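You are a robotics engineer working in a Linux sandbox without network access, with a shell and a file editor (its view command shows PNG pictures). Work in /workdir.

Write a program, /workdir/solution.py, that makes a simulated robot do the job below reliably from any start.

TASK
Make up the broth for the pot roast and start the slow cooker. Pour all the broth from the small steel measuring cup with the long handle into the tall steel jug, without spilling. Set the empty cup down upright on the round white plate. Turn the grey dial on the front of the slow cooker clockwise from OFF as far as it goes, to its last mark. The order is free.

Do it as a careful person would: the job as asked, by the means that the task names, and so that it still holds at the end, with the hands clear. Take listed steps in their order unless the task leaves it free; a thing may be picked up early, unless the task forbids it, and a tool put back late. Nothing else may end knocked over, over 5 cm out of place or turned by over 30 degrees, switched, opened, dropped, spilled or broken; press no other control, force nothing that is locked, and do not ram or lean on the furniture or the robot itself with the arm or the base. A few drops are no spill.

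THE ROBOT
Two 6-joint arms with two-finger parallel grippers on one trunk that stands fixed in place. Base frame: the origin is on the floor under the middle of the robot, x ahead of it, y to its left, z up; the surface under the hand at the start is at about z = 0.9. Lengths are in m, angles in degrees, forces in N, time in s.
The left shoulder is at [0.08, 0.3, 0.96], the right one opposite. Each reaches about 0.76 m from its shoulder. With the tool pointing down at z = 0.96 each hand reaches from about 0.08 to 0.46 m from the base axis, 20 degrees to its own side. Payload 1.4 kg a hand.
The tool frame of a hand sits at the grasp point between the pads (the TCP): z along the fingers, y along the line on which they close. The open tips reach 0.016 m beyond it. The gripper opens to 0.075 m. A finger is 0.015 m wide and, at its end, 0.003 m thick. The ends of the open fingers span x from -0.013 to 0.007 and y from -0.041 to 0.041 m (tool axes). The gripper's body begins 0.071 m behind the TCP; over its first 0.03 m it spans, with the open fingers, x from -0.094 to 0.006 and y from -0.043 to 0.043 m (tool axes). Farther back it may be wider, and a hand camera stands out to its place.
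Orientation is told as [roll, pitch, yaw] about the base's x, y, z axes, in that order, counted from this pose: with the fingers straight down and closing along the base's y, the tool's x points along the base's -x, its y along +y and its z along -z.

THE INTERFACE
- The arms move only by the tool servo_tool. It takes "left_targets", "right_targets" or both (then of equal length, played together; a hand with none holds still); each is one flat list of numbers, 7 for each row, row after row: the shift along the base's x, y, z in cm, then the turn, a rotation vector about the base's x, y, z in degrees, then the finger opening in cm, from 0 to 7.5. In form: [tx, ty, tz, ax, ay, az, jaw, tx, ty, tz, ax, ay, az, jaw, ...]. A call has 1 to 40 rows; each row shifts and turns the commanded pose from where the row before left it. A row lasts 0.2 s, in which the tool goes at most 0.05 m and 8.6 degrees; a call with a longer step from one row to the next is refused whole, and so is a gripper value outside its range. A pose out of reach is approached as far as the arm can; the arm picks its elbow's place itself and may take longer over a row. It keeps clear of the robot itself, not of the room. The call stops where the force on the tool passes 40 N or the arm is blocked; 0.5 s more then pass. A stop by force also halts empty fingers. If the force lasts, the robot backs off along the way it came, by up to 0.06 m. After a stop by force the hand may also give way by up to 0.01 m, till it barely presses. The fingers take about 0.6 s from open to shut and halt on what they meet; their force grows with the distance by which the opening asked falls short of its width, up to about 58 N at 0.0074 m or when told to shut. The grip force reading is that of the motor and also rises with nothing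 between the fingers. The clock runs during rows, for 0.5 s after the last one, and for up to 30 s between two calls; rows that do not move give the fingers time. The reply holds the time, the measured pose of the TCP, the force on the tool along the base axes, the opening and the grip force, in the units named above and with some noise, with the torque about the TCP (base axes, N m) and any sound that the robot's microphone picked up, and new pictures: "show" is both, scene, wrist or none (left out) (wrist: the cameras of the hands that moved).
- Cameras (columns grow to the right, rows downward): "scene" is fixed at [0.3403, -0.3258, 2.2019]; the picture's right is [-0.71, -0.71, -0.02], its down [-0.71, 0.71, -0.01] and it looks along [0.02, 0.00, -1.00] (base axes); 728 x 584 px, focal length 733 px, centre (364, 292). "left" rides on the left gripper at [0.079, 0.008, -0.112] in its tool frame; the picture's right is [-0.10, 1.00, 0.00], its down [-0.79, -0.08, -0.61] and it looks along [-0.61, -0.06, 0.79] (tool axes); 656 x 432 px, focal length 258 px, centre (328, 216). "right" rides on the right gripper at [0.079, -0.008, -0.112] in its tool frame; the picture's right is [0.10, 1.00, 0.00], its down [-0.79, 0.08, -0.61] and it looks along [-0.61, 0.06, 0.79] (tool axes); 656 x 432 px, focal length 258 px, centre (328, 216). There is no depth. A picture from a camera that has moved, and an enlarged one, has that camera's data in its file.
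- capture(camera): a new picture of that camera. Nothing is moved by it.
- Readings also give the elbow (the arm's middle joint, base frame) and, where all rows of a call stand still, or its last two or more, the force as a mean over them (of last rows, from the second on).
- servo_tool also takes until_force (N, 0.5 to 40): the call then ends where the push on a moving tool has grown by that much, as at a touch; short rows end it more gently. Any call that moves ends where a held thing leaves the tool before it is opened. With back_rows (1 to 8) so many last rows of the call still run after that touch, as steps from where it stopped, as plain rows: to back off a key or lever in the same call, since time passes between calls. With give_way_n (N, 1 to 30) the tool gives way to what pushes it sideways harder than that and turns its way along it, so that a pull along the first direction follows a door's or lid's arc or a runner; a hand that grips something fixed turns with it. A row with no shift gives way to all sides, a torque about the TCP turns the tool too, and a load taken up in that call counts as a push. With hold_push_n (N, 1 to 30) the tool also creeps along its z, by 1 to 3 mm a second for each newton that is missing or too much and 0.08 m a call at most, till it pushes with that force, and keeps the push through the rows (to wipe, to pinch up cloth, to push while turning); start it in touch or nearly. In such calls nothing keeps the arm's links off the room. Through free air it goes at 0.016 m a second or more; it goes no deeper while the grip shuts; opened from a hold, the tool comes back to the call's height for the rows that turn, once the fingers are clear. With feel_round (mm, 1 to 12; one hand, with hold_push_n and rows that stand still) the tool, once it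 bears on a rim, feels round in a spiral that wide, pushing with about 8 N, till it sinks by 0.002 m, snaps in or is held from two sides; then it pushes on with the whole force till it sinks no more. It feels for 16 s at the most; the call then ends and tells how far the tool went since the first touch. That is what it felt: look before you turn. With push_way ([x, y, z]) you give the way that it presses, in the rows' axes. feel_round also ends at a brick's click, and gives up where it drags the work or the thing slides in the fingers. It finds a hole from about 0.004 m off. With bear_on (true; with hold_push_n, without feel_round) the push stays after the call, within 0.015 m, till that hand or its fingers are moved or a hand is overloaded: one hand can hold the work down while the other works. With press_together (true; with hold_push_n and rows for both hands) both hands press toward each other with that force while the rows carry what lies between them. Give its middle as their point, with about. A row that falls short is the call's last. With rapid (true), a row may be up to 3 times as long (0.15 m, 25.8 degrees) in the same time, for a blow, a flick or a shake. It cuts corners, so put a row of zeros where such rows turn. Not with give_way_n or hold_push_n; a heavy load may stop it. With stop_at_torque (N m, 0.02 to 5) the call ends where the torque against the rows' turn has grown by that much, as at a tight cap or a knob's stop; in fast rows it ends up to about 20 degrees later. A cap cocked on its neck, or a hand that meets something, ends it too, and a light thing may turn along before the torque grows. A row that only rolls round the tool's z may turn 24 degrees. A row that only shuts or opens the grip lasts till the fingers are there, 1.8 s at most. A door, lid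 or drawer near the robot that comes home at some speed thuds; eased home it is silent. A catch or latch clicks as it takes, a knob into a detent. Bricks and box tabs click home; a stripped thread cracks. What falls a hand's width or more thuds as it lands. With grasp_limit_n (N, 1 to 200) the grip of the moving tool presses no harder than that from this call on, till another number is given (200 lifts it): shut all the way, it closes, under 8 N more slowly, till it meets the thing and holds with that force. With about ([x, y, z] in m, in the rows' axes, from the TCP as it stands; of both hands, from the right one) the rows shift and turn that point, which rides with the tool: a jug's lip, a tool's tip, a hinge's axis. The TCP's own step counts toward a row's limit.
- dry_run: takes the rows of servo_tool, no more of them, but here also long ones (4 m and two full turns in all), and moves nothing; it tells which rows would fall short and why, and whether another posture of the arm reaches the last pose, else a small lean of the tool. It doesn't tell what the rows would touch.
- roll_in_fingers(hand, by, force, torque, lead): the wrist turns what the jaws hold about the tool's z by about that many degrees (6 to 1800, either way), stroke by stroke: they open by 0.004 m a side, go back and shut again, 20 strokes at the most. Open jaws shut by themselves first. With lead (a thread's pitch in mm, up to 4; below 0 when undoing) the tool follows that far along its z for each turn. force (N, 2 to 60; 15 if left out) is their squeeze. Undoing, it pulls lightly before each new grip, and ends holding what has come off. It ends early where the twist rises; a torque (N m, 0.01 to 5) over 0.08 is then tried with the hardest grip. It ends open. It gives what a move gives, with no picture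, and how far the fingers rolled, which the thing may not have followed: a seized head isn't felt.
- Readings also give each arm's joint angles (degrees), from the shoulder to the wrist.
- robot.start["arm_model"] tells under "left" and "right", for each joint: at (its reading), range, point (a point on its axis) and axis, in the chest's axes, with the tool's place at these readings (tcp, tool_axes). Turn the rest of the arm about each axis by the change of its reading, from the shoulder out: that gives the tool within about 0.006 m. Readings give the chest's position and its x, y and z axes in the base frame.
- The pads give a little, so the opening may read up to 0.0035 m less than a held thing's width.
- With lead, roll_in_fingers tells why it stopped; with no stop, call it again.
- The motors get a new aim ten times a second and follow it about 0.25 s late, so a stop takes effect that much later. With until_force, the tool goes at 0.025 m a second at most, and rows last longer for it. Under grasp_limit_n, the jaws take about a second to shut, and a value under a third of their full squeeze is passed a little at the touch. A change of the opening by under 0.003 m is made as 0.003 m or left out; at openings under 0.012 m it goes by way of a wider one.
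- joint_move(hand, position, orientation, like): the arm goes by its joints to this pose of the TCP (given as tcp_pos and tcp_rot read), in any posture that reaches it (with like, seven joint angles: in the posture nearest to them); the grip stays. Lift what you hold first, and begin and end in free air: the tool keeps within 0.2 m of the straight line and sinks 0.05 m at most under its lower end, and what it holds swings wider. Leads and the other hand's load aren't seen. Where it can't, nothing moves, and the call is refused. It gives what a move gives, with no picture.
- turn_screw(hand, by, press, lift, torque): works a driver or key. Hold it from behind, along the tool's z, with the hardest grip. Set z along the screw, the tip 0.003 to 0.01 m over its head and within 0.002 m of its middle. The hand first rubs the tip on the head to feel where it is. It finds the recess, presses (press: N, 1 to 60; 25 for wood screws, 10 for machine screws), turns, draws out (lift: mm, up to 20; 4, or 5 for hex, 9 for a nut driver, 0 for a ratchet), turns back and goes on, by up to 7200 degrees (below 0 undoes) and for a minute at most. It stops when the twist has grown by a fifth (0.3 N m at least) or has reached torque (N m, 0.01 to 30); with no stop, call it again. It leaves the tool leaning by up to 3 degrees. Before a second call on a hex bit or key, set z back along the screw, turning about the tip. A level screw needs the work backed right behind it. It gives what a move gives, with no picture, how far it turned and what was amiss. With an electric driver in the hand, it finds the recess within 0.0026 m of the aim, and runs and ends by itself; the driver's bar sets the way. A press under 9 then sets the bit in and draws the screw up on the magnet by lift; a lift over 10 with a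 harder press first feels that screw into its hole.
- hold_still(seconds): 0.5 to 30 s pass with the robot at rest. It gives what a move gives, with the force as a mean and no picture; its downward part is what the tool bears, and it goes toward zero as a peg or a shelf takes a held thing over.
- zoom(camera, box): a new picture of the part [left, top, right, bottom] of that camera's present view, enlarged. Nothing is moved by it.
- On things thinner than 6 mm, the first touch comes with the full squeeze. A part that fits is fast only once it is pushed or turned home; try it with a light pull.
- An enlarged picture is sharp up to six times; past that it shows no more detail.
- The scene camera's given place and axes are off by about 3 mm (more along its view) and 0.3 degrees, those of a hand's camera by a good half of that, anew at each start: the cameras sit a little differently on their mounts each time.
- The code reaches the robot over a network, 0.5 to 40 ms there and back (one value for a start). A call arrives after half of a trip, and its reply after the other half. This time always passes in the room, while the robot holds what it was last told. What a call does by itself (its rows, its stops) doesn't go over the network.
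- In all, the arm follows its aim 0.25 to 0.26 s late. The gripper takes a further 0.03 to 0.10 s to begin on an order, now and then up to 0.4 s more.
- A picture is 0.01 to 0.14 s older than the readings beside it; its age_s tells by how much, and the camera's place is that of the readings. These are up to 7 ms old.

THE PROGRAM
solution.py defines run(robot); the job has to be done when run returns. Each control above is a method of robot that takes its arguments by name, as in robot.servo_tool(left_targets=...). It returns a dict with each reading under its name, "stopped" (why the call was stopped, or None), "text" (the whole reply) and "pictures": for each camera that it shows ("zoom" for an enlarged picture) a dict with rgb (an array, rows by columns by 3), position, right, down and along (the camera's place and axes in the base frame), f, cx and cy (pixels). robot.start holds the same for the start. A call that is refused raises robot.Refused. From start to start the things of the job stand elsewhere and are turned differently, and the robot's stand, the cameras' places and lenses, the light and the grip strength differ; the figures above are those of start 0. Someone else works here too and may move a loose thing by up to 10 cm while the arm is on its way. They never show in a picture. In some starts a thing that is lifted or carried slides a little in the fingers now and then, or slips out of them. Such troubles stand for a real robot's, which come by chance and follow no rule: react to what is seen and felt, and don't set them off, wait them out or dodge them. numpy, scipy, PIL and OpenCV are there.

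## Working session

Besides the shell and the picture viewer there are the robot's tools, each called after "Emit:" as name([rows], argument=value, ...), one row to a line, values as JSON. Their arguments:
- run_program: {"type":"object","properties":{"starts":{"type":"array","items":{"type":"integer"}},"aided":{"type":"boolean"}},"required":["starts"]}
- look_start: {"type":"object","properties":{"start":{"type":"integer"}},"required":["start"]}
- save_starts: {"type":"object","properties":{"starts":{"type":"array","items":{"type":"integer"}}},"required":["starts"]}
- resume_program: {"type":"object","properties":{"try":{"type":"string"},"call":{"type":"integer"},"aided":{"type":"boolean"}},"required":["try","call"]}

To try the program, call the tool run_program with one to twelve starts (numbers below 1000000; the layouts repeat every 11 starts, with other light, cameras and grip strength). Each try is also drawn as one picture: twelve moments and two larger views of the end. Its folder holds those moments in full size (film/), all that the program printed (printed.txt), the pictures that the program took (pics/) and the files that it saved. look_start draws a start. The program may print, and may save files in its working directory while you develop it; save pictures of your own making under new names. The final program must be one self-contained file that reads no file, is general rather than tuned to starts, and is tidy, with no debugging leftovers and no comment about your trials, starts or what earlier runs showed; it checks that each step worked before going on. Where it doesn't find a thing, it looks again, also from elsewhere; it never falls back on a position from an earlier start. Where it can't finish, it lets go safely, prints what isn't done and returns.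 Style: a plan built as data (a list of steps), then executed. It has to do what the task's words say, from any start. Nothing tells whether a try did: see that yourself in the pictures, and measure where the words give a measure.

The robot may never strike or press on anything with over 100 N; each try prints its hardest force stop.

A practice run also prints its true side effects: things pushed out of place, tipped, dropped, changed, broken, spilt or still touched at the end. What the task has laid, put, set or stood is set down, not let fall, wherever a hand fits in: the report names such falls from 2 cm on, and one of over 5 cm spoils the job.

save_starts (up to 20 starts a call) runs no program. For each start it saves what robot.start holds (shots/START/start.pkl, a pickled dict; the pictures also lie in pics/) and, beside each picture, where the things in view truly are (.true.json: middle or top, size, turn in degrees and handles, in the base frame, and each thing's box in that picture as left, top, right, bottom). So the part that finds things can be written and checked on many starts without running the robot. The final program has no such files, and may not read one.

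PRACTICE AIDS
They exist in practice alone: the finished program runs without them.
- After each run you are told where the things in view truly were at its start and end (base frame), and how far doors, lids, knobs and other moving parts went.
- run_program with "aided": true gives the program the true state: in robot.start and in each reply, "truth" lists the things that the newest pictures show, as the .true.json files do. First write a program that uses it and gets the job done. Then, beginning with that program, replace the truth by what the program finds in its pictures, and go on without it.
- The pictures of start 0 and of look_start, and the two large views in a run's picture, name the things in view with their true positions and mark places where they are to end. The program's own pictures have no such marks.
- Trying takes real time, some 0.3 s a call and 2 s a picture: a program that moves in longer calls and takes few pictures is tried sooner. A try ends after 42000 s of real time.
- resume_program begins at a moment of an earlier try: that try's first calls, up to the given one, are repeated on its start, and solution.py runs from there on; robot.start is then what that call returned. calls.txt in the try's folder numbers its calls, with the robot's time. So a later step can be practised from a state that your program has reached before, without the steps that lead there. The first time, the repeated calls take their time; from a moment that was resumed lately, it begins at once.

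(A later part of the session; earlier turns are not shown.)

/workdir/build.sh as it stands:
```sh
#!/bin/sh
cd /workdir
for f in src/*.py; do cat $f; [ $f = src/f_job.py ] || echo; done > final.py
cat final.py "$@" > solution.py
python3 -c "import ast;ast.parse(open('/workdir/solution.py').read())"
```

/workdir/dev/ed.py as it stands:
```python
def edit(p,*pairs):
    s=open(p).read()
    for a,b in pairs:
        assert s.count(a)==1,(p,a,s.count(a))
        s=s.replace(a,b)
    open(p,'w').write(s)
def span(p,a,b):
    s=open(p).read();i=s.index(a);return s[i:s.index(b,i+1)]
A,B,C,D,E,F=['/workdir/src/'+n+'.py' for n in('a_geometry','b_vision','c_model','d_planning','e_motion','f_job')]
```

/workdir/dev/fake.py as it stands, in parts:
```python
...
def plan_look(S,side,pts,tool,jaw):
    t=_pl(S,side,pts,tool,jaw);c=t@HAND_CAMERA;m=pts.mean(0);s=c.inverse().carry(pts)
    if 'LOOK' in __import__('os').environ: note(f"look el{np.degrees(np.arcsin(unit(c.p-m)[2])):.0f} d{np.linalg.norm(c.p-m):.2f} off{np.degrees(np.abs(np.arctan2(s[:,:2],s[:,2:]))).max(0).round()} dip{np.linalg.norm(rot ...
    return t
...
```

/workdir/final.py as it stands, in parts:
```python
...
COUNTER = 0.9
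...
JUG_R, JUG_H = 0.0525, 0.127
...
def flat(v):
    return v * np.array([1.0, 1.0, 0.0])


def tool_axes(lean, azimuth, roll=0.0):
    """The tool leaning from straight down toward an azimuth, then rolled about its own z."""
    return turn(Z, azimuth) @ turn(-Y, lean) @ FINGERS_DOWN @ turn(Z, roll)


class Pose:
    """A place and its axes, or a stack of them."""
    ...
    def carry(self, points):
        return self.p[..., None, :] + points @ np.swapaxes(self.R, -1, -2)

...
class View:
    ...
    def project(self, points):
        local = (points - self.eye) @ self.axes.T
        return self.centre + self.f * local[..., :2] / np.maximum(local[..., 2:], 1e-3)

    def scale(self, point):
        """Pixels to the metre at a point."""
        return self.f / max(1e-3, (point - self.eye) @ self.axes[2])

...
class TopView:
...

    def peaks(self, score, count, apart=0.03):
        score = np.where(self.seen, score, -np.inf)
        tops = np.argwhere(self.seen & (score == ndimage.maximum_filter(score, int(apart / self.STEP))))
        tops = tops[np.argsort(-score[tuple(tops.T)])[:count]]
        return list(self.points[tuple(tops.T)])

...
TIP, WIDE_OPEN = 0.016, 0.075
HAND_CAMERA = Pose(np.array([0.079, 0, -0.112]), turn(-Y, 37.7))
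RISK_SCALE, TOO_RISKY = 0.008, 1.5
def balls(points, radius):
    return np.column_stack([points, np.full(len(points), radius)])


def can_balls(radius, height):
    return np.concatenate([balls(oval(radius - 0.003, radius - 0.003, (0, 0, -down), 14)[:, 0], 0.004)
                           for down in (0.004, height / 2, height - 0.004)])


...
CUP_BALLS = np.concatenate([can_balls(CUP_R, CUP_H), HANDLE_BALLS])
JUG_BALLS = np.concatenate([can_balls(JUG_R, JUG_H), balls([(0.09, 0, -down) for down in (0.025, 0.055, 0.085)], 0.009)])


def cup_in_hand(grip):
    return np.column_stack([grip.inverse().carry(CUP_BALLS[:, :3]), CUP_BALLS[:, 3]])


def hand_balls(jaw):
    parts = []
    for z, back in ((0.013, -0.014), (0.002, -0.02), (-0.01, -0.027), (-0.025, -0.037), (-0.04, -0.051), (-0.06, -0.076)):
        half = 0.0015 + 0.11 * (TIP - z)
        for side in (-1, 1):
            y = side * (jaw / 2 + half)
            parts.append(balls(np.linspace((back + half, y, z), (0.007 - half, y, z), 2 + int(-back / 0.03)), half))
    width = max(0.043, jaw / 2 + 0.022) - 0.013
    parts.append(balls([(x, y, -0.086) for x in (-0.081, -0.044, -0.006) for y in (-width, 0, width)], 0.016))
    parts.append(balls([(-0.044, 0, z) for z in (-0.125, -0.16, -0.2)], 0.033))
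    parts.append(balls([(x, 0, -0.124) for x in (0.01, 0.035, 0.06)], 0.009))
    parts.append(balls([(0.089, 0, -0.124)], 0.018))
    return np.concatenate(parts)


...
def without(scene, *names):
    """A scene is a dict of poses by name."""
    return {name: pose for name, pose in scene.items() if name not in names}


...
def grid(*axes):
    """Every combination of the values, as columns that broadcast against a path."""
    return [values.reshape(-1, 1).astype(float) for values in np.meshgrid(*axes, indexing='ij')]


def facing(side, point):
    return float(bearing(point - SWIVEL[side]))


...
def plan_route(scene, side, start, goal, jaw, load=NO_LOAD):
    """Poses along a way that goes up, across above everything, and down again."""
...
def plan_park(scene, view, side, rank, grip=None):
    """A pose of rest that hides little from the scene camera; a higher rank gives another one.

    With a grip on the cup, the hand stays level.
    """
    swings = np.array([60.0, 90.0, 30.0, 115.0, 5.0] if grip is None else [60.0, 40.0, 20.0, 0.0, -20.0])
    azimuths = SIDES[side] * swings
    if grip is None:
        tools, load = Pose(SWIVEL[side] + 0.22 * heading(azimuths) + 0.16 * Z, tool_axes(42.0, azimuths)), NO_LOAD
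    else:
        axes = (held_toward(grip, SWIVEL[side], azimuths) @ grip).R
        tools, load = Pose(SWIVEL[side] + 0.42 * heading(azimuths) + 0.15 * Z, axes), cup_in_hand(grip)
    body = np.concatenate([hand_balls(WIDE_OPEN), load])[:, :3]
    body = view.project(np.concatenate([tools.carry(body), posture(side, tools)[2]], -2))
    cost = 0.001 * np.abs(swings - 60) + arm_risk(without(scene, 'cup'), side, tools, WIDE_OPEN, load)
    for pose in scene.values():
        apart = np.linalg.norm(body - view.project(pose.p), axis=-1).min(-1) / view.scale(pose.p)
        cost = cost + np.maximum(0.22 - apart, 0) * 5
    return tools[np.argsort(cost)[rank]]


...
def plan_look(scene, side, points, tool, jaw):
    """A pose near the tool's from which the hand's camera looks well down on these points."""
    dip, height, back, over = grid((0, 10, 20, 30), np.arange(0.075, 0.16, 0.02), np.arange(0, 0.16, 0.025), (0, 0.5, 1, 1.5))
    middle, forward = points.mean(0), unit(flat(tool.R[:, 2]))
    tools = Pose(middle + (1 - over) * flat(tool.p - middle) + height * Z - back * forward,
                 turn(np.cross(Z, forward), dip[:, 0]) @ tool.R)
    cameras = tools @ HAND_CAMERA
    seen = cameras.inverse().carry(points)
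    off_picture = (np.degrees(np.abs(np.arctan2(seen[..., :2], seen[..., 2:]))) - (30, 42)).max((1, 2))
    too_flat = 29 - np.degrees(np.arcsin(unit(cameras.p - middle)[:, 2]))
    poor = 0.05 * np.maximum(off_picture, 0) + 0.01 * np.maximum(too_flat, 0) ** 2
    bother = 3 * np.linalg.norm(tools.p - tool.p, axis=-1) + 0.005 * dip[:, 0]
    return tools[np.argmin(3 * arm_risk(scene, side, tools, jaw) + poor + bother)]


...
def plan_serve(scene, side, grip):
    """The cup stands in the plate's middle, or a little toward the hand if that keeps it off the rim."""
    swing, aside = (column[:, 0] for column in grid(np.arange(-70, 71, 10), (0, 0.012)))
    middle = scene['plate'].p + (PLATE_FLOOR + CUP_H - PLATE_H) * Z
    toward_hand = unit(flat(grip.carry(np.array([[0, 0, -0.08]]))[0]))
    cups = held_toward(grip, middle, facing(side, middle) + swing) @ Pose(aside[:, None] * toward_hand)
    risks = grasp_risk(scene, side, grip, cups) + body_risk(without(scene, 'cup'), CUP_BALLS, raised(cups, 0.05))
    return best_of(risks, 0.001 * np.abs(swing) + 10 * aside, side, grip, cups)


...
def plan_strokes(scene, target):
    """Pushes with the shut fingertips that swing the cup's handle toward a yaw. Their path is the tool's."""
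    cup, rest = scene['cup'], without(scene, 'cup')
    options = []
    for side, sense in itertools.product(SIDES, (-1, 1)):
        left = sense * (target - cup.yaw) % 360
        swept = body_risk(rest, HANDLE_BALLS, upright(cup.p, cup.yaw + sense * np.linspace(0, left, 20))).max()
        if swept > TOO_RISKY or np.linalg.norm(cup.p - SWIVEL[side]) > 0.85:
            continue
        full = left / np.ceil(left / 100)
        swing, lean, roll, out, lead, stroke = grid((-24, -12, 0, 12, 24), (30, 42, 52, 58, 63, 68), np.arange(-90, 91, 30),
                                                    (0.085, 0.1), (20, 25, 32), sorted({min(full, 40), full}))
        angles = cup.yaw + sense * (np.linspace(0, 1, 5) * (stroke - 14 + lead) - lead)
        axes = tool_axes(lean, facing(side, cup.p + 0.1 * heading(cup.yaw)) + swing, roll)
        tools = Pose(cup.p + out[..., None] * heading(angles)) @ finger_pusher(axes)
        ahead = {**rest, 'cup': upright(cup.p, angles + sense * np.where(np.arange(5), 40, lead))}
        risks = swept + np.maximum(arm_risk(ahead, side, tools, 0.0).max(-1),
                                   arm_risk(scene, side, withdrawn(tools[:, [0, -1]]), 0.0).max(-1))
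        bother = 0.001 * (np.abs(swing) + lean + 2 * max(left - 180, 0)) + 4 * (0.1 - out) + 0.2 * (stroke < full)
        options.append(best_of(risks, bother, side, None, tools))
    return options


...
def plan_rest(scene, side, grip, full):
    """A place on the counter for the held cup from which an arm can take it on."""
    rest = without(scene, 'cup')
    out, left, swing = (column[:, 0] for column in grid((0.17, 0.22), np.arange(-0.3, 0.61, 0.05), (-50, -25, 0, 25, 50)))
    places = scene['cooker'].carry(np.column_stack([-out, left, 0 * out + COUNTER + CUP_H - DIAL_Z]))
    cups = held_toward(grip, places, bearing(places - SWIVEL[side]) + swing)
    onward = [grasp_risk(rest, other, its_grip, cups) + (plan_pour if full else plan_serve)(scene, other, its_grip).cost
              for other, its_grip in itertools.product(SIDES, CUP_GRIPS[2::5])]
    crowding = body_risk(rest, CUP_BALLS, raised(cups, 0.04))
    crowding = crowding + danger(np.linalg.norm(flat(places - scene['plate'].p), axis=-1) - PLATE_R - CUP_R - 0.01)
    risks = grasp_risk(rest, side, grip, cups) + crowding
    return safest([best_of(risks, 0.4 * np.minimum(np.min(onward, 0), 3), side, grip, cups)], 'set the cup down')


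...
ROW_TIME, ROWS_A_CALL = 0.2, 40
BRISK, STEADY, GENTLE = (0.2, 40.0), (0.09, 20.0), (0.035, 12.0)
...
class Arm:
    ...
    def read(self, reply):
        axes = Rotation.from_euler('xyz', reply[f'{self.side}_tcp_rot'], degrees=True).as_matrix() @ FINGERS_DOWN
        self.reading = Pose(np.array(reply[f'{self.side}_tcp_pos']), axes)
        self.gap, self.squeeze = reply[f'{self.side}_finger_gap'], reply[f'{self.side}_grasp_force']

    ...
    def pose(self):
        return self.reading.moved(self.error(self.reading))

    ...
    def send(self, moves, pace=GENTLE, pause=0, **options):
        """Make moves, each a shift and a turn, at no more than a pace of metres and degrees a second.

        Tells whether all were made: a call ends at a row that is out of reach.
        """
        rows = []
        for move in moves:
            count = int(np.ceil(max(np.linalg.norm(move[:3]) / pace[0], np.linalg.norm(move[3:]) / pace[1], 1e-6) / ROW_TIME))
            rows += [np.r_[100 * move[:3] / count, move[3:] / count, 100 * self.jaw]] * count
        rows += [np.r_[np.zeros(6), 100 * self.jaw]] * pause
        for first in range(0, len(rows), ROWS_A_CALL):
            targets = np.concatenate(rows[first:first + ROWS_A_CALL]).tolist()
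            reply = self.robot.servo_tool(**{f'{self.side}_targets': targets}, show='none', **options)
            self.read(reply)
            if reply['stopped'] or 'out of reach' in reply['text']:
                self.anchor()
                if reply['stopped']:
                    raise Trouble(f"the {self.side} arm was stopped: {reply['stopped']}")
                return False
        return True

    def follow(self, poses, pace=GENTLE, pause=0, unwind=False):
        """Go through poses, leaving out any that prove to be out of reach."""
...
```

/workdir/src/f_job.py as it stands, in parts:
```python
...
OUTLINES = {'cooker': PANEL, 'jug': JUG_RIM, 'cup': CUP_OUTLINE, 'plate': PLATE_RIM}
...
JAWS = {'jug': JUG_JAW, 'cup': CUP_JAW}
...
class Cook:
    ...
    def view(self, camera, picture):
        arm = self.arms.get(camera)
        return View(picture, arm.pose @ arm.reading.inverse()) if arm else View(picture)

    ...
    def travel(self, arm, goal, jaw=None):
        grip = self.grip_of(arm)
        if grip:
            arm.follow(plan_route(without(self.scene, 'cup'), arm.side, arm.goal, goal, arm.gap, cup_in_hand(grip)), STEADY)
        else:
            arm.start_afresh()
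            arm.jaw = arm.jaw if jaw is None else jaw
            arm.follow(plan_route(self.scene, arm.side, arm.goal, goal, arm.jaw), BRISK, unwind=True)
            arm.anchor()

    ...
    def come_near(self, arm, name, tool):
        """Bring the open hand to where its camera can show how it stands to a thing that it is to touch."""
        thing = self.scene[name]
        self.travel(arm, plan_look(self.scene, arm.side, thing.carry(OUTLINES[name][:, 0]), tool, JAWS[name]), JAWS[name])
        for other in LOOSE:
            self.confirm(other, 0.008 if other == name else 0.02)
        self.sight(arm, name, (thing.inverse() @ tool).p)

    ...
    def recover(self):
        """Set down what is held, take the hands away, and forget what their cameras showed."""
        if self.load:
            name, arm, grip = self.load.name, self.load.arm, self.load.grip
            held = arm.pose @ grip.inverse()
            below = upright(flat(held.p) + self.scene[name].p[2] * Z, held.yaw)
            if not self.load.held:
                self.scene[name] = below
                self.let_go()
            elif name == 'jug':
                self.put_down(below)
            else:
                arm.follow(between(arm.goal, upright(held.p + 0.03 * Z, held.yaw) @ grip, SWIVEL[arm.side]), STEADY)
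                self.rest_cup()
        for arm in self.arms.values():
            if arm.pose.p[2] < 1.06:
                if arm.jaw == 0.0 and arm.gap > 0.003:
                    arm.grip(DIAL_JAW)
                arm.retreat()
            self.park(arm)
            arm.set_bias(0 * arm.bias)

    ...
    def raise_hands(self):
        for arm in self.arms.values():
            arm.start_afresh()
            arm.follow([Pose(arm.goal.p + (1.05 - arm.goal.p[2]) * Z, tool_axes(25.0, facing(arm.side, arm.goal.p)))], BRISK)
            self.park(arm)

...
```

```bash
cd /workdir && python3 - <<'E'
exec(open('/workdir/dev/ed.py').read())
edit(C,('''JUG_BALLS = np.concatenate([can_balls(JUG_R, JUG_H), balls([(0.09, 0, -down) for down in (0.025, 0.055, 0.085)], 0.009)])
''','''JUG_BALLS = np.concatenate([can_balls(JUG_R, JUG_H),
                            balls([(0.09, 0, -down) for down in (0.025, 0.055, 0.085)], 0.009)])
'''),
('''def hand_balls(jaw):
    parts = []
    for z, back in ((0.013, -0.014), (0.002, -0.02), (-0.01, -0.027), (-0.025, -0.037), (-0.04, -0.051), (-0.06, -0.076)):
''','''def hand_balls(jaw):
    """The tapering fingers, the gripper's body, the wrist, and the camera on its stalk."""
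    parts = []
    for z, back in FINGER_BACK:
'''),
('''HAND_CAMERA =''','''FINGER_BACK = ((0.013, -0.014), (0.002, -0.02), (-0.01, -0.027), (-0.025, -0.037), (-0.04, -0.051), (-0.06, -0.076))
HAND_CAMERA ='''))
edit(B,('def peaks(self, score, count, apart=0.03):','def peaks(self, score, count, spacing=0.03):'),('int(apart / self.STEP)','int(spacing / self.STEP)'))
edit(D,('''        apart = np.linalg.norm(body - view.project(pose.p), axis=-1).min(-1) / view.scale(pose.p)
        cost = cost + np.maximum(0.22 - apart, 0) * 5
''','''        beside = np.linalg.norm(body - view.project(pose.p), axis=-1).min(-1) / view.scale(pose.p)
        cost = cost + np.maximum(0.22 - beside, 0) * 5
'''),
('''    dip, height, back, over = grid((0, 10, 20, 30), np.arange(0.075, 0.16, 0.02), np.arange(0, 0.16, 0.025), (0, 0.5, 1, 1.5))
''','''    dip, height, back, over = grid((0, 10, 20, 30), np.arange(0.075, 0.16, 0.02), np.arange(0, 0.16, 0.025),
                                   (0, 0.5, 1, 1.5))
'''),
('''        swing, lean, roll, out, lead, stroke = grid((-24, -12, 0, 12, 24), (30, 42, 52, 58, 63, 68), np.arange(-90, 91, 30),
                                                    (0.085, 0.1), (20, 25, 32), sorted({min(full, 40), full}))
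''','''        swing, lean, roll, out, lead, stroke = grid(
            (-24, -12, 0, 12, 24), (30, 42, 52, 58, 63, 68), np.arange(-90, 91, 30), (0.085, 0.1), (20, 25, 32),
            sorted({min(full, 40), full}))
'''),
('''    out, left, swing = (column[:, 0] for column in grid((0.17, 0.22), np.arange(-0.3, 0.61, 0.05), (-50, -25, 0, 25, 50)))
''','''    out, left, swing = map(np.ravel, grid((0.17, 0.22), np.arange(-0.3, 0.61, 0.05), (-50, -25, 0, 25, 50)))
'''),
('''    swing, aside = (column[:, 0] for column in grid(np.arange(-70, 71, 10), (0, 0.012)))
''','''    swing, aside = map(np.ravel, grid(np.arange(-70, 71, 10), (0, 0.012)))
'''))
edit(E,('''            count = int(np.ceil(max(np.linalg.norm(move[:3]) / pace[0], np.linalg.norm(move[3:]) / pace[1], 1e-6) / ROW_TIME))
''','''            seconds = max(np.linalg.norm(move[:3]) / pace[0], np.linalg.norm(move[3:]) / pace[1], 1e-6)
            count = int(np.ceil(seconds / ROW_TIME))
'''))
edit(F,('''            arm.follow(plan_route(without(self.scene, 'cup'), arm.side, arm.goal, goal, arm.gap, cup_in_hand(grip)), STEADY)
''','''            rest = without(self.scene, 'cup')
            arm.follow(plan_route(rest, arm.side, arm.goal, goal, arm.gap, cup_in_hand(grip)), STEADY)
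'''),
('''        self.travel(arm, plan_look(self.scene, arm.side, thing.carry(OUTLINES[name][:, 0]), tool, JAWS[name]), JAWS[name])
''','''        outline = thing.carry(OUTLINES[name][:, 0])
        self.travel(arm, plan_look(self.scene, arm.side, outline, tool, JAWS[name]), JAWS[name])
'''),
('''            arm.follow([Pose(arm.goal.p + (1.05 - arm.goal.p[2]) * Z, tool_axes(25.0, facing(arm.side, arm.goal.p)))], BRISK)
''','''            place = flat(arm.goal.p) + (COUNTER + 0.15) * Z
            arm.follow([Pose(place, tool_axes(25.0, facing(arm.side, place)))], BRISK)
'''),
("if arm.pose.p[2] < 1.06:","if arm.pose.p[2] < COUNTER + 0.16:"))
E
./build.sh dev/trace.py; awk 'length>120{print FILENAME": "FNR": "length}' src/*.py; python3 dev/fake.py 0 3 5 2>&1 | cut -c1-200
```

```text
0 cup:r r0.41 c1.01 phi100 | pour:r r0.00 | jug>[-0.13  0.24]r r0.25 | jug>[-0.13  0.01]r r0.25 serve r0.47 dial r0.36 T131 cpu6 
3 jug>[-0.22 -0.05]r r0.19 | cup:r r0.36 c0.90 phi60 | pour:r r0.00 | jug>[-0.2  -0.27]r r0.21 | jug>[-0.22  0.04]r r0.22 serve r0.51 dial r0.72 T175 cpu13 
5 swing:r r0.31 5>60 | swing:l r0.20 60>120 | cup:r r0.36 c0.86 phi60 | pour:r r0.00 | jug>[-0.2   0.24]r r0.35 | jug>[-0.15  0.06]r r0.32 serve r0.49 dial r0.57 T198 cpu23 
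```

Emit:
run_program(starts=[132,133,134,135,136,137,138,139,140,141,142], aided=true)

```text
start 132: the program ran to its end; ended at 181 s after 120 calls; force stops 0; side effects: none; picture: runs/034_start132/film.png
truly, at the start (base frame, m): measuring cup middle [0.458, -0.442, 0.926], turned -95.0 degrees; steel jug middle [0.316, -0.654, 0.964], turned 159.0 degrees; side plate middle [0.6, -0.249, 0.91], turned 45.0 degrees; heat dial middle [0.375, -0.736, 0.972], turned to -60.0 degrees (shut -60.0, open 60.0); timer key middle [0.337, -0.788, 0.963], slid to -0.0 (shut 0.0, open 0.002); onion piece middle [0.405, -0.824, 1.066], turned -51.0 degrees; onion piece middle [0.461, -0.775, 1.065], turned 153.0 degrees; onion piece middle [0.407, -0.857, 1.066], turned -173.0 degrees; onion piece middle [0.502, -0.764, 1.065], turned -54.0 degrees; onion piece middle [0.387, -0.897, 1.065], turned -159.0 degrees; onion piece middle [0.338, -0.925, 1.066], turned -112.0 degrees; onion piece middle [0.509, -0.796, 1.067], turned -88.0 degrees
truly, at the end (base frame, m): measuring cup middle [0.597, -0.299, 0.932], turned -87.0 degrees; steel jug middle [0.31, -0.658, 0.964], turned 161.0 degrees; side plate middle [0.6, -0.249, 0.91], turned 45.0 degrees; heat dial middle [0.375, -0.736, 0.972], turned to 60.0 degrees (shut -60.0, open 60.0); clear key middle [0.309, -0.815, 0.963], slid to -0.0 (shut 0.0, open 0.002)
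truly, parts that move: heat dial turns from -60 (shut) to 60 (open) degrees: -60 at the start, -60 to 60 on the way, 60 at the end; timer key slides from 0 (shut) to 2 (open) mm: -0 at the start, -0 to -0 on the way, -0 at the end; clear key slides from 0 (shut) to 2 (open) mm: -0 at the start, -0 to -0 on the way, -0 at the end; dial turns from 0 (shut) to 355 (open) degrees: 0 at the start, 0 to 0 on the way, 0 at the end; top drawer unit drawer slides from 0 (shut) to 475 (open) mm: 0 at the start, 0 to 0 on the way, 0 at the end; second drawer unit drawer slides from 0 (shut) to 475 (open) mm: 0 at the start, 0 to 0 on the way, 0 at the end

start 133: the program ran to its end; ended at 177 s after 119 calls; force stops 0; side effects: none; picture: runs/034_start133/film.png
truly, at the start (base frame, m): measuring cup middle [0.45, -0.119, 0.926], turned 163.0 degrees; steel jug middle [0.466, -0.283, 0.964], turned 83.0 degrees; side plate middle [0.542, 0.141, 0.91], turned 78.0 degrees; heat dial middle [0.686, -0.405, 0.972], turned to -60.0 degrees (shut -60.0, open 60.0); top drawer unit drawer middle [0.612, 0.162, 0.779], slid to 0.0 (shut 0.0, open 0.475); left pantry cupboard door middle [0.414, -0.301, 0.511], turned to 0.0 degrees (shut 0.0, open 108.0); second drawer unit drawer middle [0.612, 0.162, 0.635], slid to 0.0 (shut 0.0, open 0.475); timer key middle [0.695, -0.469, 0.963], slid to -0.0 (shut 0.0, open 0.002); clear key middle [0.695, -0.508, 0.963], slid to -0.0 (shut 0.0, open 0.002)
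truly, at the end (base frame, m): measuring cup middle [0.508, 0.118, 0.932], turned -149.0 degrees; steel jug middle [0.463, -0.282, 0.964], turned 84.0 degrees; side plate middle [0.542, 0.141, 0.91], turned 78.0 degrees; heat dial middle [0.686, -0.405, 0.972], turned to 60.0 degrees (shut -60.0, open 60.0)
truly, parts that move: heat dial turns from -60 (shut) to 60 (open) degrees: -60 at the start, -60 to 60 on the way, 60 at the end; top drawer unit drawer slides from 0 (shut) to 475 (open) mm: 0 at the start, 0 to 0 on the way, 0 at the end; left pantry cupboard door turns from 0 (shut) to 108 (open) degrees: 0 at the start, 0 to 0 on the way, 0 at the end; second drawer unit drawer slides from 0 (shut) to 475 (open) mm: 0 at the start, 0 to 0 on the way, 0 at the end; timer key slides from 0 (shut) to 2 (open) mm: -0 at the start, -0 to -0 on the way, -0 at the end; clear key slides from 0 (shut) to 2 (open) mm: -0 at the start, -0 to -0 on the way, -0 at the end; dial turns from 0 (shut) to 355 (open) degrees: 0 at the start, 0 to 0 on the way, 0 at the end

start 134: the program ran to its end; ended at 187 s after 121 calls; force stops 0; side effects: none; picture: runs/034_start134/film.png
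truly, at the start (base frame, m): measuring cup middle [0.471, 0.08, 0.926], turned 174.0 degrees; steel jug middle [0.54, -0.195, 0.964], turned 56.0 degrees; side plate middle [0.46, 0.28, 0.91], turned -90.0 degrees; heat dial middle [0.686, -0.205, 0.972], turned to -60.0 degrees (shut -60.0, open 60.0); top drawer unit drawer middle [0.612, 0.362, 0.779], slid to 0.0 (shut 0.0, open 0.475); bay leaf middle [0.665, 0.135, 0.905], turned -86.0 degrees; red potato middle [0.653, 0.385, 0.939], turned -45.0 degrees; herb dish middle [0.68, 0.135, 0.909], turned -90.0 degrees; right pantry cupboard door middle [0.414, -0.399, 0.511], turned to 0.0 degrees (shut 0.0, open 108.0); bay leaf middle [0.694, 0.135, 0.905], turned -95.0 degrees; second drawer unit drawer middle [0.612, 0.362, 0.635], slid to 0.0 (shut 0.0, open 0.475); kitchen timer middle [0.73, 0.26, 0.917], turned -78.0 degrees; dial middle [0.73, 0.26, 0.948], turned to 0.0 degrees (shut 0.0, open 355.0); left pantry cupboard door middle [0.414, -0.101, 0.511], turned to 0.0 degrees (shut 0.0, open 108.0); red potato middle [0.668, 0.482, 0.939], turned -61.0 degrees
truly, at the end (base frame, m): measuring cup middle [0.42, 0.269, 0.932], turned -164.0 degrees; steel jug middle [0.544, -0.198, 0.964], turned 58.0 degrees; side plate middle [0.46, 0.28, 0.91], turned -90.0 degrees; heat dial middle [0.686, -0.205, 0.972], turned to 60.0 degrees (shut -60.0, open 60.0)
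truly, parts that move: heat dial turns from -60 (shut) to 60 (open) degrees: -60 at the start, -60 to 60 on the way, 60 at the end; top drawer unit drawer slides from 0 (shut) to 475 (open) mm: 0 at the start, 0 to 0 on the way, 0 at the end; right pantry cupboard door turns from 0 (shut) to 108 (open) degrees: 0 at the start, 0 to 0 on the way, 0 at the end; second drawer unit drawer slides from 0 (shut) to 475 (open) mm: 0 at the start, 0 to 0 on the way, 0 at the end; dial turns from 0 (shut) to 355 (open) degrees: 0 at the start, 0 to 0 on the way, 0 at the end; left pantry cupboard door turns from 0 (shut) to 108 (open) degrees: 0 at the start, 0 to 0 on the way, 0 at the end; timer key slides from 0 (shut) to 2 (open) mm: -0 at the start, -0 to -0 on the way, -0 at the end; clear key slides from 0 (shut) to 2 (open) mm: -0 at the start, -0 to -0 on the way, -0 at the end

start 135: the program ran to its end; ended at 208 s after 120 calls; force stops 0; side effects: none; picture: runs/034_start135/film.png
truly, at the start (base frame, m): measuring cup middle [0.649, 0.07, 0.926], turned -92.0 degrees; steel jug middle [0.584, -0.146, 0.964], turned -113.0 degrees; side plate middle [0.587, 0.34, 0.91], turned -178.0 degrees; heat dial middle [0.786, -0.205, 0.972], turned to -60.0 degrees (shut -60.0, open 60.0); top drawer unit drawer middle [0.712, 0.362, 0.779], slid to 0.0 (shut 0.0, open 0.475); right pantry cupboard door middle [0.514, -0.399, 0.511], turned to 0.0 degrees (shut 0.0, open 108.0); second drawer unit drawer middle [0.712, 0.362, 0.635], slid to 0.0 (shut 0.0, open 0.475); left pantry cupboard door middle [0.514, -0.101, 0.511], turned to 0.0 degrees (shut 0.0, open 108.0)
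truly, at the end (base frame, m): measuring cup middle [0.584, 0.291, 0.932], turned -80.0 degrees; steel jug middle [0.588, -0.141, 0.964], turned -120.0 degrees; side plate middle [0.587, 0.34, 0.91], turned -178.0 degrees; heat dial middle [0.786, -0.205, 0.972], turned to 60.0 degrees (shut -60.0, open 60.0)
truly, parts that move: heat dial turns from -60 (shut) to 60 (open) degrees: -60 at the start, -60 to 60 on the way, 60 at the end; top drawer unit drawer slides from 0 (shut) to 475 (open) mm: 0 at the start, 0 to 0 on the way, 0 at the end; right pantry cupboard door turns from 0 (shut) to 108 (open) degrees: 0 at the start, 0 to 0 on the way, 0 at the end; second drawer unit drawer slides from 0 (shut) to 475 (open) mm: 0 at the start, 0 to 0 on the way, 0 at the end; left pantry cupboard door turns from 0 (shut) to 108 (open) degrees: 0 at the start, 0 to 0 on the way, 0 at the end; timer key slides from 0 (shut) to 2 (open) mm: -0 at the start, -0 to -0 on the way, -0 at the end; clear key slides from 0 (shut) to 2 (open) mm: -0 at the start, -0 to -0 on the way, -0 at the end; dial turns from 0 (shut) to 355 (open) degrees: 0 at the start, 0 to 0 on the way, 0 at the end

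start 136: the program ran to its end; ended at 243 s after 143 calls; force stops 0; side effects: spilled 8 ml or g; something was spilt; picture: runs/034_start136/film.png
truly, at the start (base frame, m): measuring cup middle [0.649, 0.073, 0.926], turned 86.0 degrees; steel jug middle [0.675, -0.16, 0.964], turned 89.0 degrees; side plate middle [0.61, 0.282, 0.91], turned 85.0 degrees; heat dial middle [0.786, -0.255, 0.972], turned to -60.0 degrees (shut -60.0, open 60.0); top drawer unit drawer middle [0.712, 0.312, 0.779], slid to 0.0 (shut 0.0, open 0.475); second drawer unit drawer middle [0.712, 0.312, 0.635], slid to 0.0 (shut 0.0, open 0.475); red potato middle [0.813, 0.294, 0.939], turned -45.0 degrees; left pantry cupboard door middle [0.514, -0.151, 0.511], turned to 0.0 degrees (shut 0.0, open 108.0); right pantry cupboard door middle [0.514, -0.449, 0.511], turned to 0.0 degrees (shut 0.0, open 108.0); red potato middle [0.828, 0.391, 0.939], turned -61.0 degrees
truly, at the end (base frame, m): measuring cup middle [0.572, 0.274, 0.932], turned -169.0 degrees; steel jug middle [0.675, -0.163, 0.964], turned 80.0 degrees; side plate middle [0.61, 0.282, 0.91], turned 85.0 degrees; heat dial middle [0.786, -0.255, 0.972], turned to 60.0 degrees (shut -60.0, open 60.0)
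truly, parts that move: heat dial turns from -60 (shut) to 60 (open) degrees: -60 at the start, -60 to 60 on the way, 60 at the end; top drawer unit drawer slides from 0 (shut) to 475 (open) mm: 0 at the start, 0 to 0 on the way, 0 at the end; second drawer unit drawer slides from 0 (shut) to 475 (open) mm: 0 at the start, 0 to 0 on the way, 0 at the end; left pantry cupboard door turns from 0 (shut) to 108 (open) degrees: 0 at the start, 0 to 0 on the way, 0 at the end; right pantry cupboard door turns from 0 (shut) to 108 (open) degrees: 0 at the start, 0 to 0 on the way, 0 at the end; dial turns from 0 (shut) to 355 (open) degrees: 0 at the start, 0 to 0 on the way, 0 at the end; timer key slides from 0 (shut) to 2 (open) mm: -0 at the start, -0 to -0 on the way, -0 at the end; clear key slides from 0 (shut) to 2 (open) mm: -0 at the start, -0 to -0 on the way, -0 at the end

start 137: the program ran to its end; ended at 236 s after 141 calls; force stops 0; side effects: none; picture: runs/034_start137/film.png
truly, at the start (base frame, m): measuring cup middle [0.603, -0.009, 0.926], turned 5.0 degrees; steel jug middle [0.631, -0.182, 0.964], turned -44.0 degrees; side plate middle [0.598, 0.278, 0.91], turned 30.0 degrees; heat dial middle [0.786, -0.255, 0.972], turned to -60.0 degrees (shut -60.0, open 60.0); top drawer unit drawer middle [0.712, 0.312, 0.779], slid to 0.0 (shut 0.0, open 0.475); second drawer unit drawer middle [0.712, 0.312, 0.635], slid to 0.0 (shut 0.0, open 0.475); red potato middle [0.813, 0.287, 0.939], turned -45.0 degrees; right pantry cupboard door middle [0.514, -0.449, 0.511], turned to 0.0 degrees (shut 0.0, open 108.0); left pantry cupboard door middle [0.514, -0.151, 0.511], turned to 0.0 degrees (shut 0.0, open 108.0);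 red potato middle [0.828, 0.384, 0.939], turned -61.0 degrees
truly, at the end (base frame, m): measuring cup middle [0.543, 0.281, 0.932], turned 167.0 degrees; steel jug middle [0.631, -0.197, 0.964], turned -46.0 degrees; side plate middle [0.598, 0.278, 0.91], turned 30.0 degrees; heat dial middle [0.786, -0.255, 0.972], turned to 60.0 degrees (shut -60.0, open 60.0)
truly, parts that move: heat dial turns from -60 (shut) to 60 (open) degrees: -60 at the start, -60 to 60 on the way, 60 at the end; top drawer unit drawer slides from 0 (shut) to 475 (open) mm: 0 at the start, 0 to 0 on the way, 0 at the end; second drawer unit drawer slides from 0 (shut) to 475 (open) mm: 0 at the start, 0 to 0 on the way, 0 at the end; right pantry cupboard door turns from 0 (shut) to 108 (open) degrees: 0 at the start, 0 to 0 on the way, 0 at the end; left pantry cupboard door turns from 0 (shut) to 108 (open) degrees: 0 at the start, 0 to 0 on the way, 0 at the end; dial turns from 0 (shut) to 355 (open) degrees: 0 at the start, 0 to 0 on the way, 0 at the end; timer key slides from 0 (shut) to 2 (open) mm: -0 at the start, -0 to -0 on the way, -0 at the end; clear key slides from 0 (shut) to 2 (open) mm: -0 at the start, -0 to -0 on the way, -0 at the end

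start 138: the program ran to its end; ended at 188 s after 119 calls; force stops 0; side effects: none; picture: runs/034_start138/film.png
truly, at the start (base frame, m): measuring cup middle [0.517, 0.063, 0.926], turned 175.0 degrees; steel jug middle [0.48, -0.133, 0.964], turned 52.0 degrees; side plate middle [0.461, 0.28, 0.91], turned -90.0 degrees; heat dial middle [0.686, -0.205, 0.972], turned to -60.0 degrees (shut -60.0, open 60.0); top drawer unit drawer middle [0.612, 0.362, 0.779], slid to 0.0 (shut 0.0, open 0.475); red potato middle [0.654, 0.385, 0.939], turned -45.0 degrees; clear key middle [0.695, -0.308, 0.963], slid to -0.0 (shut 0.0, open 0.002); timer key middle [0.695, -0.269, 0.963], slid to -0.0 (shut 0.0, open 0.002); bay leaf middle [0.666, 0.135, 0.905], turned -86.0 degrees; right pantry cupboard door middle [0.414, -0.399, 0.511], turned to 0.0 degrees (shut 0.0, open 108.0); second drawer unit drawer middle [0.612, 0.362, 0.635], slid to 0.0 (shut 0.0, open 0.475); herb dish middle [0.681, 0.135, 0.909], turned -90.0 degrees; red potato middle [0.669, 0.482, 0.939], turned -61.0 degrees; bay leaf middle [0.695, 0.135, 0.905], turned -95.0 degrees; kitchen timer middle [0.731, 0.26, 0.917], turned -78.0 degrees; dial middle [0.731, 0.26, 0.948], turned to 0.0 degrees (shut 0.0, open 355.0)
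truly, at the end (base frame, m): measuring cup middle [0.426, 0.267, 0.932], turned -160.0 degrees; steel jug middle [0.48, -0.135, 0.964], turned 50.0 degrees; side plate middle [0.461, 0.28, 0.91], turned -90.0 degrees; heat dial middle [0.686, -0.205, 0.972], turned to 60.0 degrees (shut -60.0, open 60.0)
truly, parts that move: heat dial turns from -60 (shut) to 60 (open) degrees: -60 at the start, -60 to 60 on the way, 60 at the end; top drawer unit drawer slides from 0 (shut) to 475 (open) mm: 0 at the start, 0 to 0 on the way, 0 at the end; clear key slides from 0 (shut) to 2 (open) mm: -0 at the start, -0 to -0 on the way, -0 at the end; timer key slides from 0 (shut) to 2 (open) mm: -0 at the start, -0 to -0 on the way, -0 at the end; right pantry cupboard door turns from 0 (shut) to 108 (open) degrees: 0 at the start, 0 to 0 on the way, 0 at the end; second drawer unit drawer slides from 0 (shut) to 475 (open) mm: 0 at the start, 0 to 0 on the way, 0 at the end; dial turns from 0 (shut) to 355 (open) degrees: 0 at the start, 0 to 0 on the way, 0 at the end; left pantry cupboard door turns from 0 (shut) to 108 (open) degrees: 0 at the start, 0 to 0 on the way, 0 at the end

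start 139: the program ran to its end; ended at 212 s after 120 calls; force stops 0; side effects: none; picture: runs/034_start139/film.png
truly, at the start (base frame, m): measuring cup middle [0.605, 0.074, 0.926], turned -3.0 degrees; steel jug middle [0.659, -0.257, 0.964], turned 39.0 degrees; side plate middle [0.594, 0.272, 0.91], turned -170.0 degrees; heat dial middle [0.786, -0.205, 0.972], turned to -60.0 degrees (shut -60.0, open 60.0); top drawer unit drawer middle [0.712, 0.362, 0.779], slid to 0.0 (shut 0.0, open 0.475); right pantry cupboard door middle [0.514, -0.399, 0.511], turned to 0.0 degrees (shut 0.0, open 108.0); second drawer unit drawer middle [0.712, 0.362, 0.635], slid to 0.0 (shut 0.0, open 0.475); left pantry cupboard door middle [0.514, -0.101, 0.511], turned to 0.0 degrees (shut 0.0, open 108.0)
truly, at the end (base frame, m): measuring cup middle [0.605, 0.227, 0.932], turned -66.0 degrees; steel jug middle [0.651, -0.264, 0.964], turned 39.0 degrees; side plate middle [0.593, 0.273, 0.91], turned -169.0 degrees; heat dial middle [0.786, -0.205, 0.972], turned to 60.0 degrees (shut -60.0, open 60.0)
truly, parts that move: heat dial turns from -60 (shut) to 60 (open) degrees: -60 at the start, -60 to 60 on the way, 60 at the end; top drawer unit drawer slides from 0 (shut) to 475 (open) mm: 0 at the start, 0 to 0 on the way, 0 at the end; right pantry cupboard door turns from 0 (shut) to 108 (open) degrees: 0 at the start, 0 to 0 on the way, 0 at the end; second drawer unit drawer slides from 0 (shut) to 475 (open) mm: 0 at the start, 0 to 0 on the way, 0 at the end; left pantry cupboard door turns from 0 (shut) to 108 (open) degrees: 0 at the start, 0 to 0 on the way, 0 at the end; timer key slides from 0 (shut) to 2 (open) mm: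 -0 at the start, -0 to -0 on the way, -0 at the end; dial turns from 0 (shut) to 355 (open) degrees: 0 at the start, 0 to 0 on the way, 0 at the end; clear key slides from 0 (shut) to 2 (open) mm: -0 at the start, -0 to -0 on the way, -0 at the end

start 140: the program ran to its end; ended at 193 s after 123 calls; force stops 0; side effects: none; picture: runs/034_start140/film.png
truly, at the start (base frame, m): measuring cup middle [0.657, 0.046, 0.926], turned 107.0 degrees; steel jug middle [0.601, -0.156, 0.964], turned 125.0 degrees; side plate middle [0.562, 0.352, 0.91], turned 170.0 degrees; heat dial middle [0.786, -0.205, 0.972], turned to -60.0 degrees (shut -60.0, open 60.0); top drawer unit drawer middle [0.712, 0.362, 0.779], slid to 0.0 (shut 0.0, open 0.475); right pantry cupboard door middle [0.514, -0.399, 0.511], turned to 0.0 degrees (shut 0.0, open 108.0); second drawer unit drawer middle [0.712, 0.362, 0.635], slid to 0.0 (shut 0.0, open 0.475); left pantry cupboard door middle [0.514, -0.101, 0.511], turned to 0.0 degrees (shut 0.0, open 108.0)
truly, at the end (base frame, m): measuring cup middle [0.543, 0.391, 0.932], turned 114.0 degrees; steel jug middle [0.604, -0.165, 0.964], turned 127.0 degrees; side plate middle [0.562, 0.352, 0.91], turned 171.0 degrees; heat dial middle [0.786, -0.205, 0.972], turned to 60.0 degrees (shut -60.0, open 60.0)
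truly, parts that move: heat dial turns from -60 (shut) to 60 (open) degrees: -60 at the start, -60 to 60 on the way, 60 at the end; top drawer unit drawer slides from 0 (shut) to 475 (open) mm: 0 at the start, 0 to 0 on the way, 0 at the end; right pantry cupboard door turns from 0 (shut) to 108 (open) degrees: 0 at the start, 0 to 0 on the way, 0 at the end; second drawer unit drawer slides from 0 (shut) to 475 (open) mm: 0 at the start, 0 to 0 on the way, 0 at the end; left pantry cupboard door turns from 0 (shut) to 108 (open) degrees: 0 at the start, 0 to 0 on the way, 0 at the end; timer key slides from 0 (shut) to 2 (open) mm: -0 at the start, -0 to -0 on the way, -0 at the end; clear key slides from 0 (shut) to 2 (open) mm: -0 at the start, -0 to -0 on the way, -0 at the end; dial turns from 0 (shut) to 355 (open) degrees: 0 at the start, 0 to 0 on the way, 0 at the end

start 141: the program ran to its end; ended at 192 s after 118 calls; force stops 0; side effects: none; picture: runs/034_start141/film.png
truly, at the start (base frame, m): measuring cup middle [0.574, -0.009, 0.926], turned -151.0 degrees; steel jug middle [0.649, -0.313, 0.964], turned 167.0 degrees; side plate middle [0.553, 0.18, 0.91], turned -90.0 degrees; heat dial middle [0.786, -0.305, 0.972], turned to -60.0 degrees (shut -60.0, open 60.0); top drawer unit drawer middle [0.712, 0.262, 0.779], slid to 0.0 (shut 0.0, open 0.475); red potato middle [0.746, 0.285, 0.939], turned -45.0 degrees; red potato middle [0.761, 0.382, 0.939], turned -61.0 degrees; left pantry cupboard door middle [0.514, -0.201, 0.511], turned to 0.0 degrees (shut 0.0, open 108.0); second drawer unit drawer middle [0.712, 0.262, 0.635], slid to 0.0 (shut 0.0, open 0.475); timer key middle [0.795, -0.369, 0.963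], slid to -0.0 (shut 0.0, open 0.002); clear key middle [0.795, -0.408, 0.963], slid to -0.0 (shut 0.0, open 0.002); wooden board middle [0.808, 0.415, 0.911], turned -87.0 degrees; red potato middle [0.821, 0.29, 0.941], turned 16.0 degrees; red potato middle [0.824, 0.371, 0.936], turned -72.0 degrees; right pantry cupboard door middle [0.514, -0.499, 0.511], turned to 0.0 degrees (shut 0.0, open 108.0); bay leaf middle [0.758, 0.035, 0.905], turned -86.0 degrees
truly, at the end (base frame, m): measuring cup middle [0.508, 0.179, 0.932], turned -176.0 degrees; steel jug middle [0.643, -0.311, 0.964], turned 169.0 degrees; side plate middle [0.553, 0.18, 0.91], turned -90.0 degrees; heat dial middle [0.786, -0.305, 0.972], turned to 60.0 degrees (shut -60.0, open 60.0)
truly, parts that move: heat dial turns from -60 (shut) to 60 (open) degrees: -60 at the start, -60 to 60 on the way, 60 at the end; top drawer unit drawer slides from 0 (shut) to 475 (open) mm: 0 at the start, 0 to 0 on the way, 0 at the end; left pantry cupboard door turns from 0 (shut) to 108 (open) degrees: 0 at the start, 0 to 0 on the way, 0 at the end; second drawer unit drawer slides from 0 (shut) to 475 (open) mm: 0 at the start, 0 to 0 on the way, 0 at the end; timer key slides from 0 (shut) to 2 (open) mm: -0 at the start, -0 to -0 on the way, -0 at the end; clear key slides from 0 (shut) to 2 (open) mm: -0 at the start, -0 to -0 on the way, -0 at the end; right pantry cupboard door turns from 0 (shut) to 108 (open) degrees: 0 at the start, 0 to 0 on the way, 0 at the end; dial turns from 0 (shut) to 355 (open) degrees: 0 at the start, 0 to 0 on the way, 0 at the end

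start 142: the program ran to its end; ended at 222 s after 135 calls; force stops 0; side effects: none; picture: runs/034_start142/film.png
truly, at the start (base frame, m): measuring cup middle [0.691, -0.033, 0.926], turned -85.0 degrees; steel jug middle [0.603, -0.23, 0.964], turned -74.0 degrees; side plate middle [0.585, 0.201, 0.91], turned -88.0 degrees; heat dial middle [0.786, -0.255, 0.972], turned to -60.0 degrees (shut -60.0, open 60.0); top drawer unit drawer middle [0.712, 0.312, 0.779], slid to 0.0 (shut 0.0, open 0.475); second drawer unit drawer middle [0.712, 0.312, 0.635], slid to 0.0 (shut 0.0, open 0.475); right pantry cupboard door middle [0.514, -0.449, 0.511], turned to 0.0 degrees (shut 0.0, open 108.0); left pantry cupboard door middle [0.514, -0.151, 0.511], turned to 0.0 degrees (shut 0.0, open 108.0)
truly, at the end (base frame, m): measuring cup middle [0.606, 0.161, 0.932], turned -58.0 degrees; steel jug middle [0.601, -0.233, 0.964], turned -75.0 degrees; side plate middle [0.585, 0.201, 0.91], turned -88.0 degrees; heat dial middle [0.786, -0.255, 0.972], turned to 60.0 degrees (shut -60.0, open 60.0)
truly, parts that move: heat dial turns from -60 (shut) to 60 (open) degrees: -60 at the start, -60 to 60 on the way, 60 at the end; top drawer unit drawer slides from 0 (shut) to 475 (open) mm: 0 at the start, 0 to 0 on the way, 0 at the end; second drawer unit drawer slides from 0 (shut) to 475 (open) mm: 0 at the start, 0 to 0 on the way, 0 at the end; right pantry cupboard door turns from 0 (shut) to 108 (open) degrees: 0 at the start, 0 to 0 on the way, 0 at the end; left pantry cupboard door turns from 0 (shut) to 108 (open) degrees: 0 at the start, 0 to 0 on the way, 0 at the end; timer key slides from 0 (shut) to 2 (open) mm: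 -0 at the start, -0 to -0 on the way, -0 at the end; clear key slides from 0 (shut) to 2 (open) mm: -0 at the start, -0 to -0 on the way, -0 at the end; dial turns from 0 (shut) to 355 (open) degrees: 0 at the start, 0 to 0 on the way, 0 at the end
```

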